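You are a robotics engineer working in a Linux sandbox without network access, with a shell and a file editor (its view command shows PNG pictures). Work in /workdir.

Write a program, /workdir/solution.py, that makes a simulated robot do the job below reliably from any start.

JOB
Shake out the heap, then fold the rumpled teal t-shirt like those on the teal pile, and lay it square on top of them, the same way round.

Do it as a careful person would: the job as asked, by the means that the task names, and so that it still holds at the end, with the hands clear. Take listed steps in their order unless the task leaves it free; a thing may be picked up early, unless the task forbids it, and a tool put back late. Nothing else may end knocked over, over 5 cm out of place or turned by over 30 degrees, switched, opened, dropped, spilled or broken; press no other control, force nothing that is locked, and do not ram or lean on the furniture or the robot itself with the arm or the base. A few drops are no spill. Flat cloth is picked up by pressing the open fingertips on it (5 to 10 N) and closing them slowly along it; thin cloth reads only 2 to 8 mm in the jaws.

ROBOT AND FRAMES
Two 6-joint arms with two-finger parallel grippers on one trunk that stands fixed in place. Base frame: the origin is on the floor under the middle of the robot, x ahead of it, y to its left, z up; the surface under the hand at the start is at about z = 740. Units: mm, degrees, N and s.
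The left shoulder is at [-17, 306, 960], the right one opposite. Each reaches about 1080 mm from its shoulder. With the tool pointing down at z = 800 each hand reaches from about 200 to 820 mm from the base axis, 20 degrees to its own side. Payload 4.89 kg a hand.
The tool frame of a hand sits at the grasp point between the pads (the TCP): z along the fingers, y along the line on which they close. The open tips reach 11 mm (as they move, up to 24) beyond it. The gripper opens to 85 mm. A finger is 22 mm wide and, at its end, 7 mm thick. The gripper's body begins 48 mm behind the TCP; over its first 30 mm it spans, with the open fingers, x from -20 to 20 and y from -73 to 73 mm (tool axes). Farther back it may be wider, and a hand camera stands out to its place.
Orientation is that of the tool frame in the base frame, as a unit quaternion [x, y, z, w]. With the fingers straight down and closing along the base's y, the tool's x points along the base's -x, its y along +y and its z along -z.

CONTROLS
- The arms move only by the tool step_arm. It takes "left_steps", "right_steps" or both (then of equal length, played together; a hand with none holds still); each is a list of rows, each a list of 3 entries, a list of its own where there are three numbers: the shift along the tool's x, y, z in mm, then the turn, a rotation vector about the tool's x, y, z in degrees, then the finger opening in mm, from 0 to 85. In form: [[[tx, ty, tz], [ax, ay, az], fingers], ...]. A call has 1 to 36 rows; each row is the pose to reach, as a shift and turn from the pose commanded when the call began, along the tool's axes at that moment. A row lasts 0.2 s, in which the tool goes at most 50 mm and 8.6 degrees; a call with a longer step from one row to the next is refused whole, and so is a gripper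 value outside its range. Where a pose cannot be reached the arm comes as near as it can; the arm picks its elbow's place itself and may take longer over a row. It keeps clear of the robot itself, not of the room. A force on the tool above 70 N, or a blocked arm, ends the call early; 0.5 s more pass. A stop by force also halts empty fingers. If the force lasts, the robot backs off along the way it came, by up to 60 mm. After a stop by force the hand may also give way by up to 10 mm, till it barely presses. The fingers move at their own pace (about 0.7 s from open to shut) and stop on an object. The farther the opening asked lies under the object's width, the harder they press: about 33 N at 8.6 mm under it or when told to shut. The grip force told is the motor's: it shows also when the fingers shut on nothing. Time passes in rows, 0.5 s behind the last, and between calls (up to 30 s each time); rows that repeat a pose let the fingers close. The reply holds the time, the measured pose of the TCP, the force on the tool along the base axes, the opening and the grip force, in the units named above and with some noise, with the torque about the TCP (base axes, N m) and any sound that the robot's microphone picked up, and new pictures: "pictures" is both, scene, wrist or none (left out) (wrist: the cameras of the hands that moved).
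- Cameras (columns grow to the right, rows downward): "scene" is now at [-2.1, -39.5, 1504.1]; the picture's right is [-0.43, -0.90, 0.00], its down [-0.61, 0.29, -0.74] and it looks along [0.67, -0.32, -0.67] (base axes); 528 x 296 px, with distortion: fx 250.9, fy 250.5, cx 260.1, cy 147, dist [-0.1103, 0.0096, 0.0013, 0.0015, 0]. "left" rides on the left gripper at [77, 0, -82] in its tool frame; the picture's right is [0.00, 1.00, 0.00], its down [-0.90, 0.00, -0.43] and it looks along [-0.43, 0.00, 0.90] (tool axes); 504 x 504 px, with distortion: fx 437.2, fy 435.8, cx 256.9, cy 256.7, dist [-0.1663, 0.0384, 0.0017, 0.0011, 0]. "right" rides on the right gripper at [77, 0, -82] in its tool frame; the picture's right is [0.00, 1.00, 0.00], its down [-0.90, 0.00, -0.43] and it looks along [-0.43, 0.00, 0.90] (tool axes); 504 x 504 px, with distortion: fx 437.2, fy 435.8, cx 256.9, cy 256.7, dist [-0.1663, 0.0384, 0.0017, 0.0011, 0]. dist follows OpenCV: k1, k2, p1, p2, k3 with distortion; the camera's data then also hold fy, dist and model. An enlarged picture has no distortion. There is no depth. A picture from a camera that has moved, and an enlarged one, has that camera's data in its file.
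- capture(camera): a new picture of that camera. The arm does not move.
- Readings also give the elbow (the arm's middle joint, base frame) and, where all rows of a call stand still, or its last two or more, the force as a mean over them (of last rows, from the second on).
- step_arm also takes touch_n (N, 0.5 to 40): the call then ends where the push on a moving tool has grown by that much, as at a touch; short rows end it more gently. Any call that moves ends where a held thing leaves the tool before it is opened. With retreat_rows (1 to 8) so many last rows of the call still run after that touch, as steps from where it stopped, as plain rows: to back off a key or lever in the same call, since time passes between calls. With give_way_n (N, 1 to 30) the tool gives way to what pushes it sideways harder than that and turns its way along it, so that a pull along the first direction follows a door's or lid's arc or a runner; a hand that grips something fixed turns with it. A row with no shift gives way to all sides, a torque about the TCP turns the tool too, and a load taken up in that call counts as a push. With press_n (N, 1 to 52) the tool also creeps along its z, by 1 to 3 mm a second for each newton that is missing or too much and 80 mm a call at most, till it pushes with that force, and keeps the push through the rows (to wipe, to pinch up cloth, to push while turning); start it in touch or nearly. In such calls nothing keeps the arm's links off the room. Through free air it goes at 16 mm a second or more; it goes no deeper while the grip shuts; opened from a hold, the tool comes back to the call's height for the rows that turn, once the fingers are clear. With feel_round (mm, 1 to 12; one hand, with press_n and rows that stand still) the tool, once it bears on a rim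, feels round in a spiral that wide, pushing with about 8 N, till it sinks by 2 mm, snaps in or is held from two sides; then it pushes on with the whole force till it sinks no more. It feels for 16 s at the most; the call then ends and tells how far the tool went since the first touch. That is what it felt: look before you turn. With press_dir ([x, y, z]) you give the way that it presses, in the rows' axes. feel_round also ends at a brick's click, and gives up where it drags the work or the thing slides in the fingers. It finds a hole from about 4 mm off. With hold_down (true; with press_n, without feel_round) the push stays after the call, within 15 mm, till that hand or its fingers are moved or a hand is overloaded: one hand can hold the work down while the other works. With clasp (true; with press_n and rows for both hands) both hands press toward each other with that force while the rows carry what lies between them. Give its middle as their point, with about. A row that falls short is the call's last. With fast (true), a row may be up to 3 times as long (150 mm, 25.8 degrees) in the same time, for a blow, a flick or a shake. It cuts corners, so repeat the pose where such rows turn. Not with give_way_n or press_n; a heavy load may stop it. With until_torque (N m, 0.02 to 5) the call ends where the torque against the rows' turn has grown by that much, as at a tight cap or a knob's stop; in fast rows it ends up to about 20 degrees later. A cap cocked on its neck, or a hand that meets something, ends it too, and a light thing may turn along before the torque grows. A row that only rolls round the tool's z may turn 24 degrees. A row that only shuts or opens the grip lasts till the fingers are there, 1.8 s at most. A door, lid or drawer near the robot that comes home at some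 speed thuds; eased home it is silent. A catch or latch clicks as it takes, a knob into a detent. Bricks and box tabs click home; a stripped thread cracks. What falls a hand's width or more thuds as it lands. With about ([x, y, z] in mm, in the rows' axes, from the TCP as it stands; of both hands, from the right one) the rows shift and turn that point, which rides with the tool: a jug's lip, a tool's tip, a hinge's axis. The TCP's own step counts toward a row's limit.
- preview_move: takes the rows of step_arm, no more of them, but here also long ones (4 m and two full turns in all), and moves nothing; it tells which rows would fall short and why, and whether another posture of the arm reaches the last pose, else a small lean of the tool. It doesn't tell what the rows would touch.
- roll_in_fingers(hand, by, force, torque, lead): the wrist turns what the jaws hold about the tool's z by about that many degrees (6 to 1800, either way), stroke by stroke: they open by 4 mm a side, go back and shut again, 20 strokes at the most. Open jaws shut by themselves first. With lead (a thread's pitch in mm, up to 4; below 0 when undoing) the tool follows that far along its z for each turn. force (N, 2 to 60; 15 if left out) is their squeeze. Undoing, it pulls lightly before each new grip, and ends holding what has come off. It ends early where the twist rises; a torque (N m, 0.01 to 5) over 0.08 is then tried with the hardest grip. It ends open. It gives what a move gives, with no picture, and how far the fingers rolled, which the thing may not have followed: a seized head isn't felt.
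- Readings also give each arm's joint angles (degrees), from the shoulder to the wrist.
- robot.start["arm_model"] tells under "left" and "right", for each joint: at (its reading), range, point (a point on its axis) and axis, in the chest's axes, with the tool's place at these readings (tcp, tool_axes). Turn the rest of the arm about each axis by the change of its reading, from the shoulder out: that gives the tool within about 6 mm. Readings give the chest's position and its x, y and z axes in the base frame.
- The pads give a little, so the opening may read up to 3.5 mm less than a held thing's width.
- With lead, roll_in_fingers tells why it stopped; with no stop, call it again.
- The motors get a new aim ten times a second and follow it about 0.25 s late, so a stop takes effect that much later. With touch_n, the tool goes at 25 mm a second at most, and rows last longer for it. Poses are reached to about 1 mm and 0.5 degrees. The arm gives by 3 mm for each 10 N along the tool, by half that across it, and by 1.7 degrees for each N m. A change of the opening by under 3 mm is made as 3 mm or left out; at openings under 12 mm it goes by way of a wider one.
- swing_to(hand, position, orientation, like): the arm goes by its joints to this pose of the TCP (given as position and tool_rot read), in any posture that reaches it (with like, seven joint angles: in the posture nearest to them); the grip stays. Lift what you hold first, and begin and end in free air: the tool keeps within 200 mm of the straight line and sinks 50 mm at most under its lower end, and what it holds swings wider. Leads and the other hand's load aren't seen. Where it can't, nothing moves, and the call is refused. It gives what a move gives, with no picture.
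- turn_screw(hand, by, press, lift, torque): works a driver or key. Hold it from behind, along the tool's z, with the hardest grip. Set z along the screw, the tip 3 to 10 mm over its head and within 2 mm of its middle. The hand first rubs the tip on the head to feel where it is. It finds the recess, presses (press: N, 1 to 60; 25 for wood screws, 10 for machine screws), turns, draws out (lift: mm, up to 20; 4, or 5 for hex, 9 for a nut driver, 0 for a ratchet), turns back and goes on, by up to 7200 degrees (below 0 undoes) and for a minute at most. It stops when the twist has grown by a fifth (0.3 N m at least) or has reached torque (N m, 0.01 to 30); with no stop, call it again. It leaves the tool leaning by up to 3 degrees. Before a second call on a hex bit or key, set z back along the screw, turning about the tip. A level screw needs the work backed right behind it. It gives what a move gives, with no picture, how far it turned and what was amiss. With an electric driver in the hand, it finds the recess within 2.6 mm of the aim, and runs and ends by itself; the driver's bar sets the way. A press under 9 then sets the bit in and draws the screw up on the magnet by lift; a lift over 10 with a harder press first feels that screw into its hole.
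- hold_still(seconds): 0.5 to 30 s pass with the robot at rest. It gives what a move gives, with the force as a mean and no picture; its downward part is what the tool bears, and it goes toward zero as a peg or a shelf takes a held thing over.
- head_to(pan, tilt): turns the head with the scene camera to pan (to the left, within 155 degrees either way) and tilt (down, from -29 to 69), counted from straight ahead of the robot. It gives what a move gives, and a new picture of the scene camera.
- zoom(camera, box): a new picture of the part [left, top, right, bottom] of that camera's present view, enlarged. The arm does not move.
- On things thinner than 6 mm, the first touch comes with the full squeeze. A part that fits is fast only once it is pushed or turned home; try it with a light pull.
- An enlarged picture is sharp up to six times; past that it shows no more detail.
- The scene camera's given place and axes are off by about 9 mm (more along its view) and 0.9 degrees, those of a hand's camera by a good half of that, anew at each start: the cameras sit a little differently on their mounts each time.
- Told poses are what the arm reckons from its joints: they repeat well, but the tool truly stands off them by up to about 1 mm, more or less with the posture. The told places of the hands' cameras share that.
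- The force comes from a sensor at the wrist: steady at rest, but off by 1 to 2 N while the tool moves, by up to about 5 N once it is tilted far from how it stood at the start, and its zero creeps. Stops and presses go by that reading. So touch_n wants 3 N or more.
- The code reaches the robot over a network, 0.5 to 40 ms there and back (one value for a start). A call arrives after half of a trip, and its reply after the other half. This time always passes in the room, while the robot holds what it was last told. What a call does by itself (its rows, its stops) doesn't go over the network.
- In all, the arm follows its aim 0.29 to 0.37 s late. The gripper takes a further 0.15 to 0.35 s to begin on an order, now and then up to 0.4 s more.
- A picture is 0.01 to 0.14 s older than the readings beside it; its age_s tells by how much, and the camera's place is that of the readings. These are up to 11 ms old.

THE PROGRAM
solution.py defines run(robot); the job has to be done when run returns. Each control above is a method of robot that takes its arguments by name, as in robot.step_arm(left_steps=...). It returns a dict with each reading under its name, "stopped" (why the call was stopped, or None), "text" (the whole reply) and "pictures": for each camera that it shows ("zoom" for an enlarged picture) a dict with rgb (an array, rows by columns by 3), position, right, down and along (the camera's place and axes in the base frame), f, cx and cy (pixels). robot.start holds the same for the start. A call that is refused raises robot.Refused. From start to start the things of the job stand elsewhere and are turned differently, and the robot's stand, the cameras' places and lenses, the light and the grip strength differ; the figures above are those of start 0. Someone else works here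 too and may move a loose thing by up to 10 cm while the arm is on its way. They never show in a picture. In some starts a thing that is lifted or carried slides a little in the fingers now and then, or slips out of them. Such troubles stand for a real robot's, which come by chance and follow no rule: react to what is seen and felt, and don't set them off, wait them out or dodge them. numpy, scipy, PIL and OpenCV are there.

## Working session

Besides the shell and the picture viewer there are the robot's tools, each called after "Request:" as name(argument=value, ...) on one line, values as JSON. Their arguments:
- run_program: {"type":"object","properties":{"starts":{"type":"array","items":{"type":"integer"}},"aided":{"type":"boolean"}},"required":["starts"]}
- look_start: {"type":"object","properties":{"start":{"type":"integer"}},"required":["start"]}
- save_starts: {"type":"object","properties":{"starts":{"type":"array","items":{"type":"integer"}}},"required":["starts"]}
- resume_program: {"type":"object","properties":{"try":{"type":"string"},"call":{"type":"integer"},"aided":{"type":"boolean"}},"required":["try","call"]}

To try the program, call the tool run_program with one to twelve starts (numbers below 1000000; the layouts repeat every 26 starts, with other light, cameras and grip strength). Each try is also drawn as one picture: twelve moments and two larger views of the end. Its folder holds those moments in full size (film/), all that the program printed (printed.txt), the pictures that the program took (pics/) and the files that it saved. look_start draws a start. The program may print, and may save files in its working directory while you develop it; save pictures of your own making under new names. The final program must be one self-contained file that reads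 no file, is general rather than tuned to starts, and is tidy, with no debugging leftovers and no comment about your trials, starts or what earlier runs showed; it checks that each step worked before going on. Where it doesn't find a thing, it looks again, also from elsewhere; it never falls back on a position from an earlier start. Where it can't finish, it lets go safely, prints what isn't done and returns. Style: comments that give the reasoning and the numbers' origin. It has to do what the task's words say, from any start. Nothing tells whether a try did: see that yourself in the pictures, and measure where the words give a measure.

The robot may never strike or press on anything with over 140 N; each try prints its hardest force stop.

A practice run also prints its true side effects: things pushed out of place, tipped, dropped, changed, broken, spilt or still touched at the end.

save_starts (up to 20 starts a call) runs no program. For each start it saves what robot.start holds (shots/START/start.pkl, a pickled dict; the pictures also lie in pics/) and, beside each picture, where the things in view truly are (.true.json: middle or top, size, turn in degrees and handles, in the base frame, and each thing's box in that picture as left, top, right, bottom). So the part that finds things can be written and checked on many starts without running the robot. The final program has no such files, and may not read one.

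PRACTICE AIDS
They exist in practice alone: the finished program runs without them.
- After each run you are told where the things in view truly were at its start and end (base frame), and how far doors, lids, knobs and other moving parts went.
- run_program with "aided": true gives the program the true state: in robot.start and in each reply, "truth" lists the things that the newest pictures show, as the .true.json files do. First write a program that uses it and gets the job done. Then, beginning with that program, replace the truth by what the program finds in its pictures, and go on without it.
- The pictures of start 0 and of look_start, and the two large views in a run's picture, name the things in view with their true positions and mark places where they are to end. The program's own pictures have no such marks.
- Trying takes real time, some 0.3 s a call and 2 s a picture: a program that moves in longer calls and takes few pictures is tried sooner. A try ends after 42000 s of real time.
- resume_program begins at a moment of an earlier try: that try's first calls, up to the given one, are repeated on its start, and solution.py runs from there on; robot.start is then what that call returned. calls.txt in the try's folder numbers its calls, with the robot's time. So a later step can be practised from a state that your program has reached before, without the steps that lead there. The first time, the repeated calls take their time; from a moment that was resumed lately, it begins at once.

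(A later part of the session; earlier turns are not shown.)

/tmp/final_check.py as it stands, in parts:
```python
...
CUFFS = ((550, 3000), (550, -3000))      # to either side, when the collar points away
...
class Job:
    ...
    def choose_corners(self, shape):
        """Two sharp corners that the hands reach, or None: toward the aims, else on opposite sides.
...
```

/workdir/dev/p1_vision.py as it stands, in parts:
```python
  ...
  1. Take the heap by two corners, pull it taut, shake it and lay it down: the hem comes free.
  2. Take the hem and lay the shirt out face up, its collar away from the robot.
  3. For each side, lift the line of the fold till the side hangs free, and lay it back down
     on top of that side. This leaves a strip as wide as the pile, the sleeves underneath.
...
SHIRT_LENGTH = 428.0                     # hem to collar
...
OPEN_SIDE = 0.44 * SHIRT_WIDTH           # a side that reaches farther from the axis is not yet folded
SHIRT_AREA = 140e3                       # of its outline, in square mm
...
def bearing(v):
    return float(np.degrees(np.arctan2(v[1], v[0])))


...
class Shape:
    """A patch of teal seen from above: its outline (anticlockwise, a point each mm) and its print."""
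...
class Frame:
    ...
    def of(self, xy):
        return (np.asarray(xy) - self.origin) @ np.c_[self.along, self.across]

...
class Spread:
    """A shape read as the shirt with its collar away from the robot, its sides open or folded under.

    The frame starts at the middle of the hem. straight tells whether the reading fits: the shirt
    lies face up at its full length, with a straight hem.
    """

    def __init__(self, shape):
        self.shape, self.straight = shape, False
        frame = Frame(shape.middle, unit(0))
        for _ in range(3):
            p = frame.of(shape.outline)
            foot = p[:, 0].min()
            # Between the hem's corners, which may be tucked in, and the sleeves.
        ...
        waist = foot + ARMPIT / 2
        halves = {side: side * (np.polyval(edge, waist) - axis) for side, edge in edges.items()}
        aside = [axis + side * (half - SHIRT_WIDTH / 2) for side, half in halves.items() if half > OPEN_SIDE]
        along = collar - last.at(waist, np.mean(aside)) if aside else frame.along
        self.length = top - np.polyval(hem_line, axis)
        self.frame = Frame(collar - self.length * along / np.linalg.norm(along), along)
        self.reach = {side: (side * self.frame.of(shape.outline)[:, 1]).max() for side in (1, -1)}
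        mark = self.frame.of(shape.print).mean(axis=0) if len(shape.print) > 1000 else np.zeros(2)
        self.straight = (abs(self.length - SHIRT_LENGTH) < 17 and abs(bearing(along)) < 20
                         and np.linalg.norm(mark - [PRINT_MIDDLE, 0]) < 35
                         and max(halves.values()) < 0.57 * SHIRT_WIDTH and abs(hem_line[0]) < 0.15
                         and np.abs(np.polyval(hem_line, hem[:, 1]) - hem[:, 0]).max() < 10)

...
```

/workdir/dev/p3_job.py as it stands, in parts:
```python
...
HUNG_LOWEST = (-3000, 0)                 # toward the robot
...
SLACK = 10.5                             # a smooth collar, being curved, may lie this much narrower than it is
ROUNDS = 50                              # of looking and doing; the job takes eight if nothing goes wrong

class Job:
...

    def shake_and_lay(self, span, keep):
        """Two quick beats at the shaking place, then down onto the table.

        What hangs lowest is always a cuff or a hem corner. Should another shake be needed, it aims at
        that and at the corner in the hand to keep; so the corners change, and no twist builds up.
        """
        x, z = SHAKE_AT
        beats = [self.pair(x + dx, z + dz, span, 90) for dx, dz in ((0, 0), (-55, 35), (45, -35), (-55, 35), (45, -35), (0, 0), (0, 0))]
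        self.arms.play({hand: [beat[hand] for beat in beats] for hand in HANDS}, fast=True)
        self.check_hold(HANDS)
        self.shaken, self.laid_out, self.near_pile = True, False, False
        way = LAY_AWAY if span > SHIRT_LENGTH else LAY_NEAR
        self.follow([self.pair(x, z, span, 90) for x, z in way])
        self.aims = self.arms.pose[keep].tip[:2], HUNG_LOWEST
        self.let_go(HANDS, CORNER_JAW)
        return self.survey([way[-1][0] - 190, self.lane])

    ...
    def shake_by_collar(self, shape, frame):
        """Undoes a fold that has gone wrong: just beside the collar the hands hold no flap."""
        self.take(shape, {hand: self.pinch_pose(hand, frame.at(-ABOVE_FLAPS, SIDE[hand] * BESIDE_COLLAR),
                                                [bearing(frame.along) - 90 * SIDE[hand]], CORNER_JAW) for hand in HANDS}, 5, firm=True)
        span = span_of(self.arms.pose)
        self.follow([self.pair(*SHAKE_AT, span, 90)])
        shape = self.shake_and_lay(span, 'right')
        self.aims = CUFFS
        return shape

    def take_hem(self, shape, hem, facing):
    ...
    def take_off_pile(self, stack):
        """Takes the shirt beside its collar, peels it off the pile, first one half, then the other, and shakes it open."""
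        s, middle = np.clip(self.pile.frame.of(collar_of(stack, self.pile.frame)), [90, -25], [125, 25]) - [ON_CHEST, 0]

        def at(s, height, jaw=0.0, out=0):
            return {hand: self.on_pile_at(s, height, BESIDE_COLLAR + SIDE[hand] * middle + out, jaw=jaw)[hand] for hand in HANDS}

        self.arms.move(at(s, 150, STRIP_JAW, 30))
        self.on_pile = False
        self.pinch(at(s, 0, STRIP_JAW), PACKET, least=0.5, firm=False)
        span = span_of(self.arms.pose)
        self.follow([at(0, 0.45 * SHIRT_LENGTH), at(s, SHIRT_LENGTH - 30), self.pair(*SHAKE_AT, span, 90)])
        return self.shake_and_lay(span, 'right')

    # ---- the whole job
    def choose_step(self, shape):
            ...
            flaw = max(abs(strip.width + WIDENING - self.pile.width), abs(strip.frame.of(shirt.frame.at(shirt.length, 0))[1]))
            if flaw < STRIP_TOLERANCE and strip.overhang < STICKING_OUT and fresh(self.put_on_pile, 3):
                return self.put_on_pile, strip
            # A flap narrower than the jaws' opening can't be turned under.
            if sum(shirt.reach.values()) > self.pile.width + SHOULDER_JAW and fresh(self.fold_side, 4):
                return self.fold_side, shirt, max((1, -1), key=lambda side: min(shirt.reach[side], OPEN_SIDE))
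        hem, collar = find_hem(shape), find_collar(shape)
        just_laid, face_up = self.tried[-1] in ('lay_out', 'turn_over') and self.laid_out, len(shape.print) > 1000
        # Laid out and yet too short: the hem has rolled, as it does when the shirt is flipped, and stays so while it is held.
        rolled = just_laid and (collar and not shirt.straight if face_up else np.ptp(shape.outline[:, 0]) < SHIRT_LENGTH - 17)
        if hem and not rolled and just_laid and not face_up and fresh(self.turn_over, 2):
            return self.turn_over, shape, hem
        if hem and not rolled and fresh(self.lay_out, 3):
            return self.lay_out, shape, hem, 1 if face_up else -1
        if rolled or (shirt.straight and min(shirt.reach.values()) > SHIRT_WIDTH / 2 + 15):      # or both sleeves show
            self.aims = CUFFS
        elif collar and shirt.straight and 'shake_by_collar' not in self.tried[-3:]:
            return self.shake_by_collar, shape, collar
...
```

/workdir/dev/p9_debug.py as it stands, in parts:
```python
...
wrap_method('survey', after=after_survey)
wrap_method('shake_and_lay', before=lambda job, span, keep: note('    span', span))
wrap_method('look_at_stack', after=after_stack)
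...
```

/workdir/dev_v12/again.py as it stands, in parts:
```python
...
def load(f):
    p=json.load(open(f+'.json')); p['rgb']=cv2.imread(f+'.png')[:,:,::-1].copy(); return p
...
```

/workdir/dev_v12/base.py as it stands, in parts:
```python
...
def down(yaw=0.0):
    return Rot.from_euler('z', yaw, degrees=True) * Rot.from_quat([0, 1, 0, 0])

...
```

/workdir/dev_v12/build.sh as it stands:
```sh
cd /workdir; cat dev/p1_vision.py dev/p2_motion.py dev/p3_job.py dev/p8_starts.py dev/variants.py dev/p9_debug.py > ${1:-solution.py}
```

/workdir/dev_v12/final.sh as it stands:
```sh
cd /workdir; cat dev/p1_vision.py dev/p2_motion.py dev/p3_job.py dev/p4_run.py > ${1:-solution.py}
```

View /workdir/view/a.png

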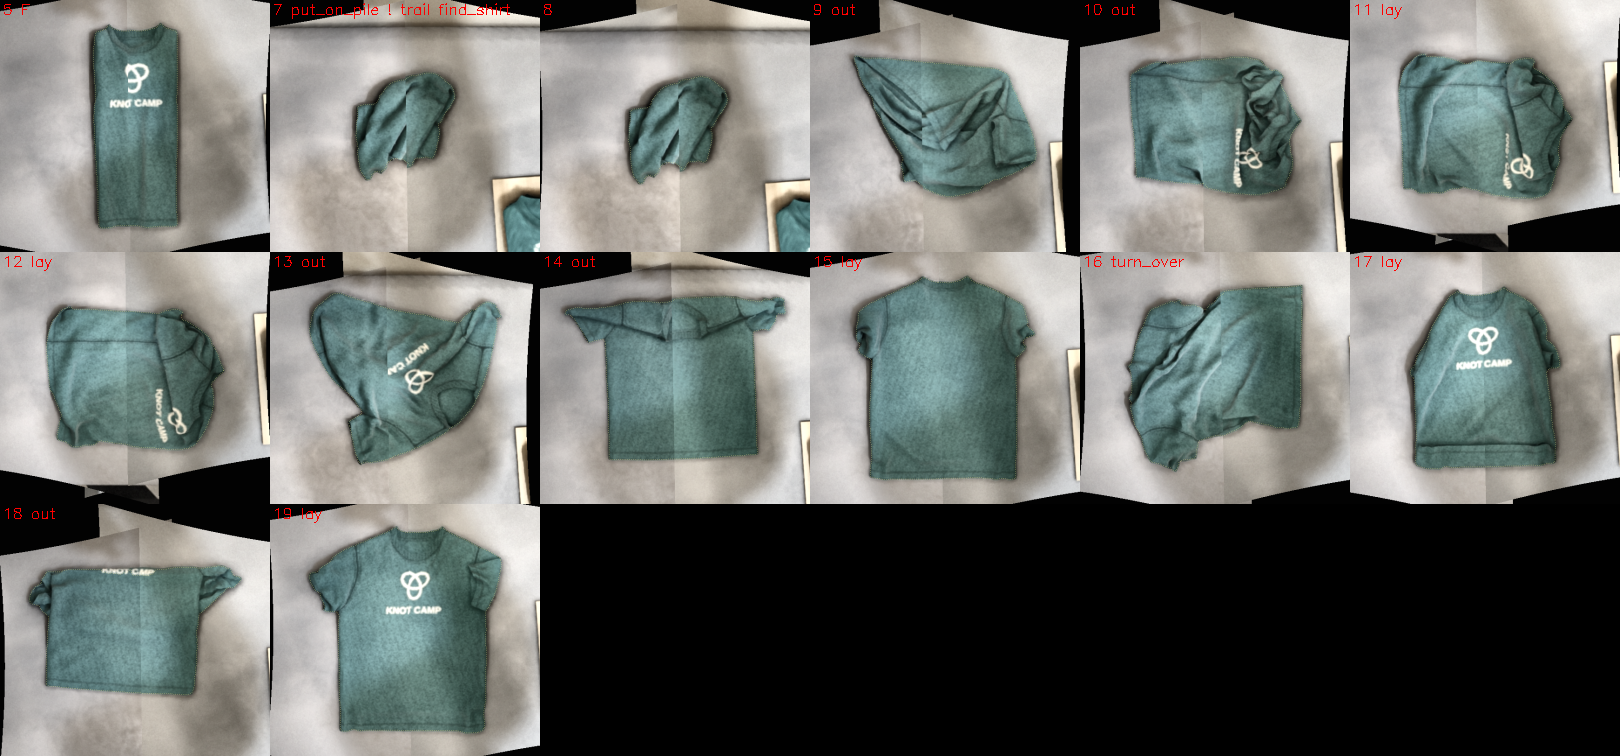

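View /workdir/view/b.png

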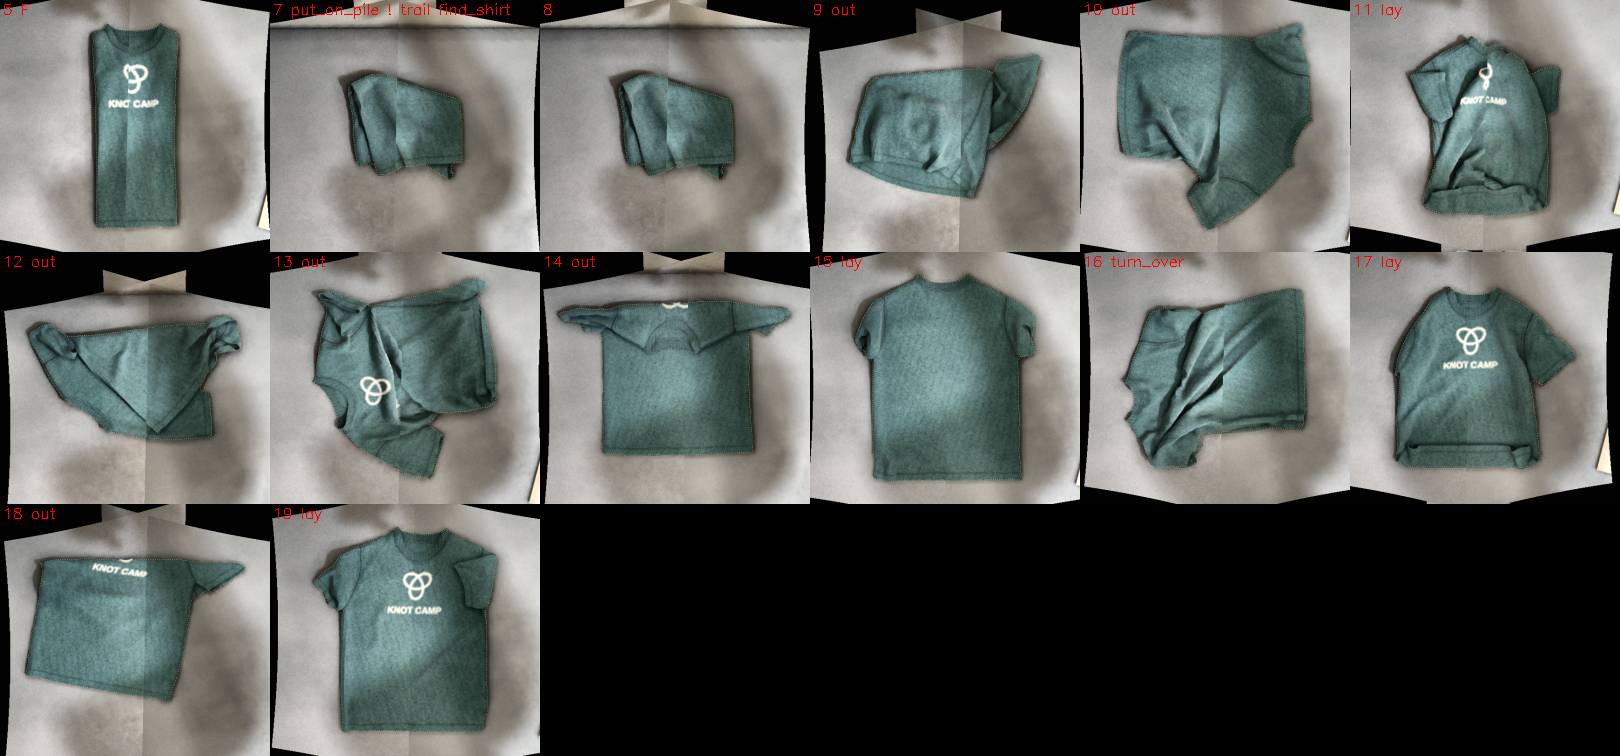

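View /workdir/view/c.png

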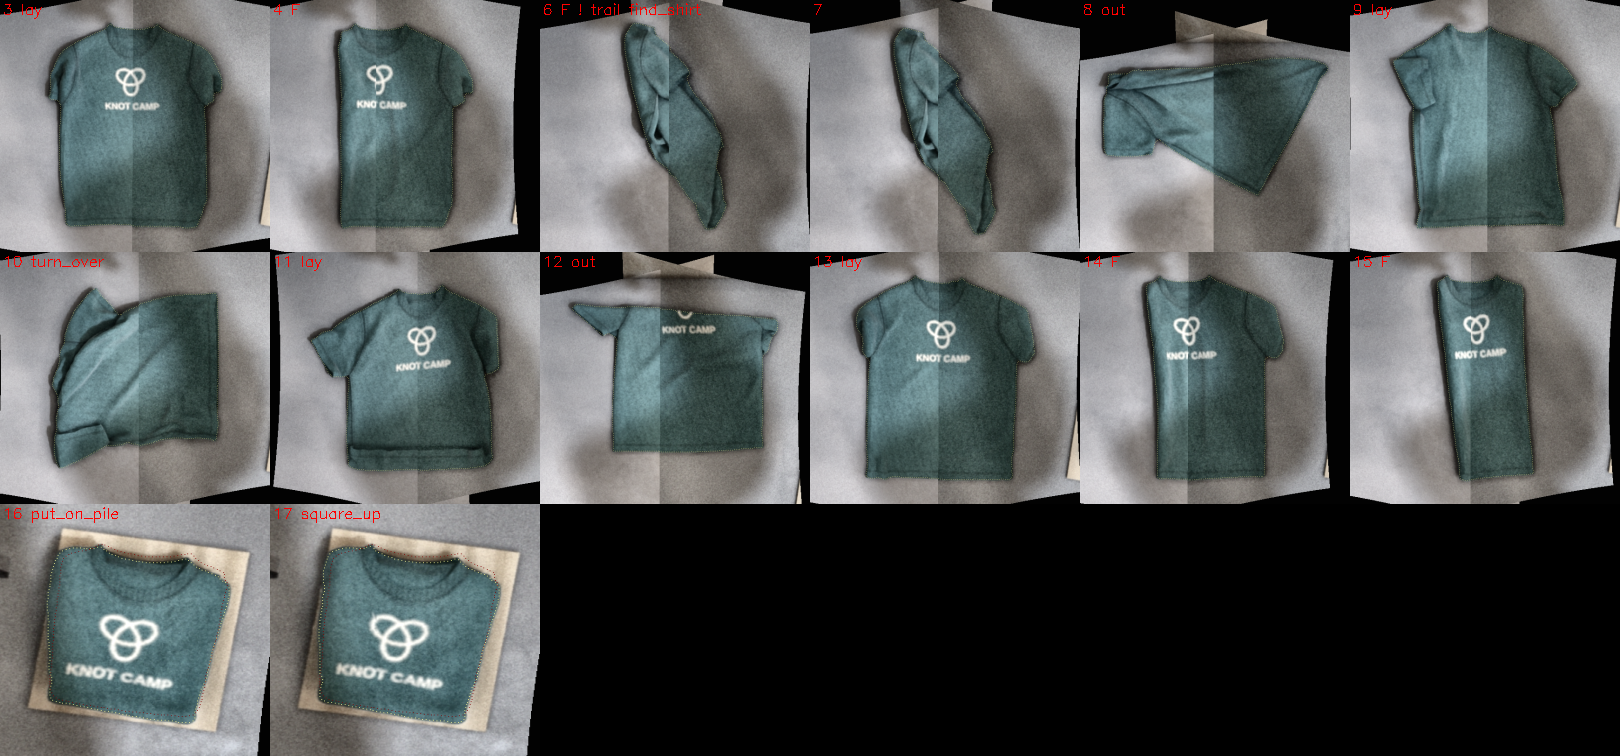

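```bash
cd /workdir && cat > dev/laid.py <<'EOF'
"""laid.py runs...: measures of each lay-out from which the first fold was begun"""
import sys,re,glob,pickle,numpy as np,cv2
exec(open('/workdir/dev/p1_vision.py').read())
np.set_printoptions(precision=0,suppress=True,linewidth=200)
rows=[]
for d in sys.argv[1:]:
    L=open(d+'/printed.txt').read().split('\n'); n=None; last=None; nth=0
    for i,l in enumerate(L):
        m=re.match(r'\[survey (\d+)\]',l)
        if m: n=int(m.group(1))
        if l.startswith('>> ') and l.split()[1] in ('lay_out','fold_side','shake_out','put_on_pile'):
            if l.split()[1]=='fold_side' and last=='lay_out':
                x=pickle.load(open(f'{d}/shape{n:02d}.pkl','rb')); sh=Shape(*x[:3],np.zeros(len(x[0]),bool)); sp=Spread(sh)
                if not hasattr(sp,'reach'): continue
                q=sp.frame.of(sh.outline)
                w=[np.ptp(q[np.abs(q[:,0]-s)<4,1]) for s in (60,100,150,200)]
                nxt=[z for z in L[i:] if z.startswith('inspect')][:1]
                ex=[z for z in L[i:] if z.startswith('    excess')][:1]
                rows.append((min(w[1:]),d[5:],n,sh.area/1e3,np.array(w),len(sh.print),sp.reach,nxt,ex[0][11:40] if ex else ''))
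            last=l.split()[1]
rows.sort(key=lambda r:r[0])
print(len(rows), np.percentile([r[0] for r in rows],[5,25,50,75,95]), np.percentile([r[3] for r in rows],[5,25,50,75,95]))
for r in rows[:22]: print('%.0f'%r[0],r[1],r[2],'%.0f'%r[3],r[4],r[5],np.array(list(r[6].values())),r[7],r[8])
EOF
python3 dev/laid.py runs/03[0-9]_start* runs/040_start* 2>&1 | cut -c1-190
cat > /tmp/cuffaim.py <<'EOF'
import pickle,numpy as np,cv2,types
exec(''.join(open(f'/workdir/dev/{p}.py').read() for p in ('p1_vision','p2_motion','p3_job')))
ims=[]
for d,n in ((266,7),(268,7),(270,7),(272,8),(274,7),(274,19)):
    x=pickle.load(open(f'/workdir/runs/040_start{d}/shape{n:02d}.pkl','rb')); sh=Shape(*x)
    job=Job.__new__(Job); job.missed=[]; job.aims=CUFFS; job.lane=110; job.arms=types.SimpleNamespace(can_pass=lambda s:True)
    c=job.choose_corners(sh)
    im=cv2.imread(f'/workdir/runs/040_start{d}/top{n:02d}.png'); m=(sh.outline.min(0)+sh.outline.max(0))/2
    for h,k in (c or {}).items(): cv2.circle(im,(int(m[1]+290-k['place'][1]),int(m[0]+270-k['place'][0])),9,(0,0,255),3)
    ims.append(cv2.resize(im,None,fx=.45,fy=.45,interpolation=cv2.INTER_AREA))
cv2.imwrite('/workdir/view/a.png',np.hstack(ims))
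EOF
python3 /tmp/cuffaim.py
```

```text
75 [304. 313. 315. 317. 321.] [129. 133. 135. 136. 139.]
271 040_start274 13 119 [295. 291. 282. 271.] 3431 [169. 168.] ['inspect the shirt is not the size of the others'] [-0.1 16.5  3.7 12.8] overhan
274 039_start258 10 118 [285. 278. 275. 274.] 3002 [198. 160.] [] 
287 040_start275 6 126 [273. 287. 292. 294.] 3573 [184. 206.] ['inspect None'] [ 3.5 16.7 -1.5  0.9] overhan
303 037_start243 12 133 [295. 303. 306. 308.] 3514 [188. 222.] ['inspect None'] [ 1.6 -1.4 -1.1 -4.3] overhan
305 039_start260 8 128 [300. 305. 310. 312.] 3662 [183. 180.] [] 
306 037_start252 20 130 [295. 306. 310. 311.] 3755 [192. 176.] [] 
307 039_start254 14 129 [313. 316. 313. 307.] 3458 [184. 159.] ['inspect None'] [-2.4 -2.6  3.1  2.6] overhan
308 040_start274 3 133 [303. 308. 309. 310.] 3823 [184. 233.] ['inspect None'] [ 6.9 -1.7 -5.3 -4.6] overhan
308 030_start211 3 133 [306. 309. 309. 308.] 3392 [213. 208.] ['inspect None'] [-0.   6.5 -5.  -2.1] overhan
309 037_start253 15 134 [297. 309. 314. 314.] 3605 [234. 176.] ['inspect None'] [-0.9 11.2  3.7 -1.8] overhan
310 040_start268 11 133 [306. 310. 310. 311.] 3618 [201. 194.] ['inspect None'] [ 2.1  3.3 -2.6 -0.6] overhan
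311 030_start215 3 131 [310. 313. 313. 311.] 3882 [180. 186.] ['inspect None'] [  0.   -9.   -1.7 -10.1] ove
311 040_start268 3 132 [306. 313. 312. 311.] 3516 [178. 211.] ['inspect None'] [-0.7 11.5 -2.4 -0.7] overhan
311 031_start216 3 134 [311. 312. 313. 311.] 3192 [191. 199.] ['inspect None'] [ 1.1 -8.1 -6.9 -1. ] overhan
311 030_start208 3 132 [307. 312. 314. 311.] 3092 [226. 173.] ['inspect None'] [ 0.5 -7.1  0.   5.5] overhan
312 036_start241 3 133 [309. 312. 314. 312.] 3491 [180. 221.] ['inspect None'] [ 5.8 12.  -2.6  5.2] overhan
312 039_start257 15 135 [314. 315. 312. 313.] 3686 [221. 189.] [] 
313 040_start277 19 134 [315. 314. 314. 313.] 3527 [224. 163.] [] 
313 036_start239 3 139 [305. 313. 315. 314.] 3472 [232. 236.] ['inspect None'] [ 3.  -1.2 -2.6  7.8] overhan
313 039_start256 7 133 [305. 313. 314. 313.] 3782 [191. 199.] ['inspect the shirt lies off the edges of the pile'] [ 2.4 -1.3 -0.9  8.4] overhan
313 030_start209 3 135 [310. 315. 315. 313.] 3653 [197. 211.] ['inspect None'] [ 2.  -6.1 -2.2 -5.2] overhan
313 030_start213 3 133 [320. 319. 316. 313.] 3646 [188. 177.] ['inspect None'] [  2.   10.   -3.7 -11. ] ove
```

View /workdir/view/a.png

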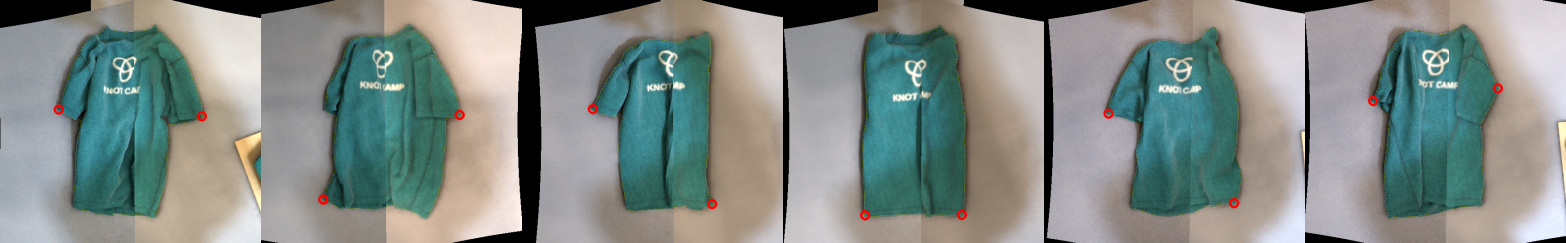

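```bash
cd /workdir && cp -r dev dev_v13 && python3 - <<'EOF'
import re
def sub(path, old, new):
    s=open(path).read(); assert s.count(old)==1,(path,old,s.count(old)); open(path,'w').write(s.replace(old,new))
p1,p3='dev/p1_vision.py','dev/p3_job.py'
sub(p1,'''    lies face up at its full length, with a straight hem.
''','''    lies face up at its full length, with a straight hem and no crease that takes from its width.
''')
sub(p1,'''        self.straight = (abs(self.length - SHIRT_LENGTH) < 17 and abs(bearing(along)) < 20
''','''        # With both sides open, the body alone makes nine tenths of the outline, wherever the sleeves lie.
        creased = min(self.reach.values()) > OPEN_SIDE and shape.area < 0.88 * SHIRT_AREA
        self.straight = (abs(self.length - SHIRT_LENGTH) < 17 and abs(bearing(along)) < 20 and not creased
''')
sub(p1,'''  2. Take the hem and lay the shirt out face up, its collar away from the robot.
''','''  2. Take the hem and lay the shirt out, its collar away from the robot; turn it over if it lies face down.
''')
sub(p3,'''    def shake_and_lay(self, span, keep):''','''    def shake_and_lay(self, span, keep=None):''')
sub(p3,'''        that and at the corner in the hand to keep; so the corners change, and no twist builds up.
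''','''        that and at the corner in the hand to keep; so the corners change, and no twist builds up.
        Held by the collar, the shirt has no corner to keep, but its sleeves fall out to the sides.
''')
sub(p3,'''        self.aims = self.arms.pose[keep].tip[:2], HUNG_LOWEST
''','''        self.aims = (self.arms.pose[keep].tip[:2], HUNG_LOWEST) if keep else CUFFS
''')
sub(p3,'''        shape = self.shake_and_lay(span, 'right')
        self.aims = CUFFS
        return shape
''','''        return self.shake_and_lay(span)
''')
sub(p3,'''        return self.shake_and_lay(span, 'right')
''','''        return self.shake_and_lay(span)
''')
sub(p3,'''        # Laid out and yet too short: the hem has rolled, as it does when the shirt is flipped, and stays so while it is held.
''','''        # Laid out and yet too short or creased: the hem has rolled, as when the shirt is flipped, and stays so while it is held.
''')
sub(p3,"ROUNDS = 50 ","ROUNDS = 60 ")
sub('dev/p9_debug.py',"lambda job, span, keep: note","lambda job, span, keep=None: note")
EOF
python3 dev/laid.py runs/0[0-4][0-9]_start* 2>/dev/null | head -1
python3 - <<'EOF'
# which saved lay-outs would the new check turn down?
import glob,re,pickle,numpy as np,cv2
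exec(open('/workdir/dev/p1_vision.py').read())
n=0;out=[]
for d in sorted(glob.glob('/workdir/runs/0[2-4]*_start*')):
    try: L=open(d+'/printed.txt').read().split('\n')
    except Exception: continue
    k=None;last=None;first=True
    for l in L:
        m=re.match(r'\[survey (\d+)\]',l)
        if m:k=int(m.group(1))
        if l.startswith('>> ') and l.split()[1] in ('lay_out','fold_side','shake_out','put_on_pile'):
            if l.split()[1]=='fold_side' and last=='lay_out':
                try: x=pickle.load(open(f'{d}/shape{k:02d}.pkl','rb'))
                except Exception: break
                sh=Shape(*x[:3],np.zeros(len(x[0]),bool)); n+=1
                if sh.area<126e3: out.append((d[14:],k,round(sh.area/1e3),Spread(sh).straight))
            last=l.split()[1]
print(n,out)
EOF
sh dev/build.sh /tmp/dbg.py; for k in 6 11; do timeout 250 python3 dev/mock.py /tmp/dbg.py $k 2>&1 | grep -v '^ *$' | tail -3 | cut -c1-200; done
sh dev/final.sh && python3 - <<'EOF'
import ast,re,collections
s=open('/workdir/solution.py').read(); t=ast.parse(s)
names=collections.Counter(n.id for n in ast.walk(t) if isinstance(n,ast.Name) and isinstance(n.ctx,ast.Load))
attrs=collections.Counter(n.attr for n in ast.walk(t) if isinstance(n,ast.Attribute) and isinstance(n.ctx,ast.Load))
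for n in ast.walk(t):
    if isinstance(n,(ast.FunctionDef,ast.ClassDef)) and not names[n.name]+attrs[n.name] and not n.name.startswith('__'): print('unused def',n.name)
    if isinstance(n,ast.Name) and isinstance(n.ctx,ast.Store) and not names[n.id] and n.id!='_': print('unused name',n.id,n.lineno)
    if isinstance(n,ast.Attribute) and isinstance(n.ctx,ast.Store) and not attrs[n.attr]: print('unused attr',n.attr,n.lineno)
    if isinstance(n,ast.FunctionDef):
        used={m.id for m in ast.walk(n) if isinstance(m,ast.Name) and isinstance(m.ctx,ast.Load)}
        for a in n.args.args:
            if a.arg not in used and a.arg!='self': print('unused arg',n.name,a.arg)
        for m in ast.walk(n):
            if isinstance(m,ast.Name) and isinstance(m.ctx,ast.Store) and m.id not in used and m.id!='_': print('unused local',n.name,m.id)
print(len(s.split('\n')),max(map(len,s.split('\n'))))
print([l for l in s.split('\n') if re.search(r'\b(trial|debug|truth|runs? \d|start \d|open\()',l)])
EOF
```

```text
184 [304. 310. 314. 316. 320.] [128. 133. 135. 137. 140.]
145 [('023_start165', 17, 122, False), ('027_start185', 15, 124, np.True_), ('039_start258', 10, 118, False), ('040_start274', 13, 119, False)]
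>> put_down t 279.2 True
RESULT the shirt lies off the edges of the pile
[end] real 4 t 284 L z1074.0 F0.0 o85.0 g30 R z1124.0 F0.0 o85.0 g30
>> put_down t 277.0 True
RESULT the shirt is not folded
[end] real 30 t 279 L z1074.0 F0.0 o85.0 g30 R z1124.0 F0.0 o85.0 g30
1282 159
[]
```

```bash
cd /workdir && cp solution.py /tmp/before_tidy.py && awk 'length>130 {print FILENAME":"FNR": "length": "$0}' dev/p1_vision.py dev/p2_motion.py dev/p3_job.py; awk 'length>120' solution.py | wc -l
```

```text
dev/p2_motion.py:149: 151:         rows = {hand + '_steps': self.steps(hand, [a[hand].toward(b[hand], (k + 1) / count) for a, b in zip(stages, stages[1:]) for k in range(count)])
dev/p3_job.py:26: 140: # From the hem, a quarter turned, as (x, height, left of the lane). It ends straight before the robot, where either hand may be the far one.
dev/p3_job.py:115: 146:         for left, right in (((450, 300), (450, -40)), ((520, 250), (450, -740)), ((600, 300), (600, -40))):     # till bare table lies behind them
dev/p3_job.py:138: 139:         for hand, yaw, ahead, height in (('right', 0, 115, 300), ('right', 90, 60, 300), ('right', 90, 170, 300), ('left', -65, 150, 235)):
dev/p3_job.py:141: 138:                 self.arms.move({'right': Pose([430, -680, 1050], 60, jaw=CORNER_JAW), 'left': Pose([420, 50, 1020], yaw, jaw=CORNER_JAW)})
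dev/p3_job.py:147: 141:         self.pile = self.measure_pile([Camera(pic, self.mount[hand], self.clear_rows[hand]) for hand, pic in views if hand == 'right'], mark)
dev/p3_job.py:158: 133:             match = cv2.matchTemplate(tealness(top_view([cam], (x - 75, x + 76, y - 75, y + 76), z)[0]), patch, cv2.TM_CCOEFF_NORMED)
dev/p3_job.py:168: 132:             parts = [mount_misfit(mounts[h], self.fingertips[h]) if h in self.fingertips else mounts[h] / MOUNT_PLAY for h in HANDS]
dev/p3_job.py:207: 140:             self.arms.move({hand: reaching(hand, self.over(xy, -90 * SIDE[hand], 240, TABLE + SURVEY_HEIGHT)) for hand in HANDS}, look=True)
dev/p3_job.py:257: 131:         self.arms.move({hand: [pose.raised(130), pose.raised(HOVER)] for hand, pose in poses.items()}, look=True)   # over the heap
dev/p3_job.py:294: 136:                     arms.play({hand: [arms.pose[hand].but(jaw=jaw) for jaw in (max(8, arms.opening(hand) + 3.5), 0)] for hand in slack})
dev/p3_job.py:329: 142:         return {hand: reaching(hand, Pose([*frame.at(0, SIDE[hand] * span / 2), TABLE + z], turn - yaw * SIDE[hand], lean)) for hand in HANDS}
dev/p3_job.py:333: 132:         stages = [reaching(hand, self.arms.pose[hand].but(z=TABLE + 400))] + [self.pair(x, z, 2 * y, 45)[hand] for x, z, y in TRAIL]
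dev/p3_job.py:345: 159:         arms.move({hand: [pose] * 3 + [reaching(hand, pose.but(xy=(max(pose.tip[0], 400), pose.tip[1] + SIDE[hand] * apart), z=max(pose.tip[2], TABLE + 220)))]
dev/p3_job.py:371: 140:         pairs = [(a, b) for a in left for b in right if np.linalg.norm(a['place'] - b['place']) > 130 and uncrossed(a['place'], b['place'])]
dev/p3_job.py:386: 140:         rise = {hand: reaching(hand, pose.but(xy=pose.tip[:2] + shift + SIDE[hand] * apart, z=TABLE + 130)) for hand, pose in poses.items()}
dev/p3_job.py:408: 136:         beats = [self.pair(x + dx, z + dz, span, 90) for dx, dz in ((0, 0), (-55, 35), (45, -35), (-55, 35), (45, -35), (0, 0), (0, 0))]
dev/p3_job.py:435: 135:                                                 [bearing(frame.along) - 90 * SIDE[hand]], CORNER_JAW) for hand in HANDS}, 5, firm=True)
dev/p3_job.py:447: 135:                 [{hand: pose.raised(HOVER) for hand, pose in poses.items()}, poses] + wheel(poses, self.pair(*LAY_TOWARD[0], 2 * w)))):
dev/p3_job.py:482: 131:             at_hem, at_shoulder = (np.clip(2 * half - SECOND_INSET - shirt.edge(-side, s), half - 9, half + 5) for s, half in ends)
dev/p3_job.py:487: 134:         self.take(shirt.shape, {hand: self.pinch_pose(hand, xy, [bearing(frame.along)], jaws[hand]) for hand, xy in spots.items()}, 3)
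dev/p3_job.py:493: 136:             return {hand: reaching(hand, pose.but(xy=pose.tip[:2] + apart[hand] + way * across * inward, z=TABLE + max(height * up, 7)))
dev/p3_job.py:519: 156:         poses = {hand: Pose([*frame.at(strip.length / 2 - length, SIDE[hand] * STRIP_SPREAD), TABLE], bearing(frame.along) - 90 * SIDE[hand], jaw=STRIP_JAW)
dev/p3_job.py:521: 137:         self.arms.move({hand: pose.but(xy=pose.tip[:2] + 40 * SIDE[hand] * frame.across, z=TABLE + 200) for hand, pose in poses.items()})
dev/p3_job.py:526: 134:         lifted = {hand: pose.but(xy=pose.tip[:2] + 0.7 * hang * frame.along, z=TABLE + hang, lean=-SIDE[hand] * TOE_IN * frame.across)
dev/p3_job.py:571: 152:         self.arms.play({hand: [at(hand, PACKET, out) for out in np.r_[np.zeros(6), np.linspace(0, by / 2, 6)]] for hand in HANDS}, press_n=SMOOTH_FORCE)
dev/p3_job.py:598: 131:         flare = max(side.max() - np.median(side[side > COLLAR_TIPS / 2 + 15]) for side in (w, -w))       # beyond the side's middle
59
```

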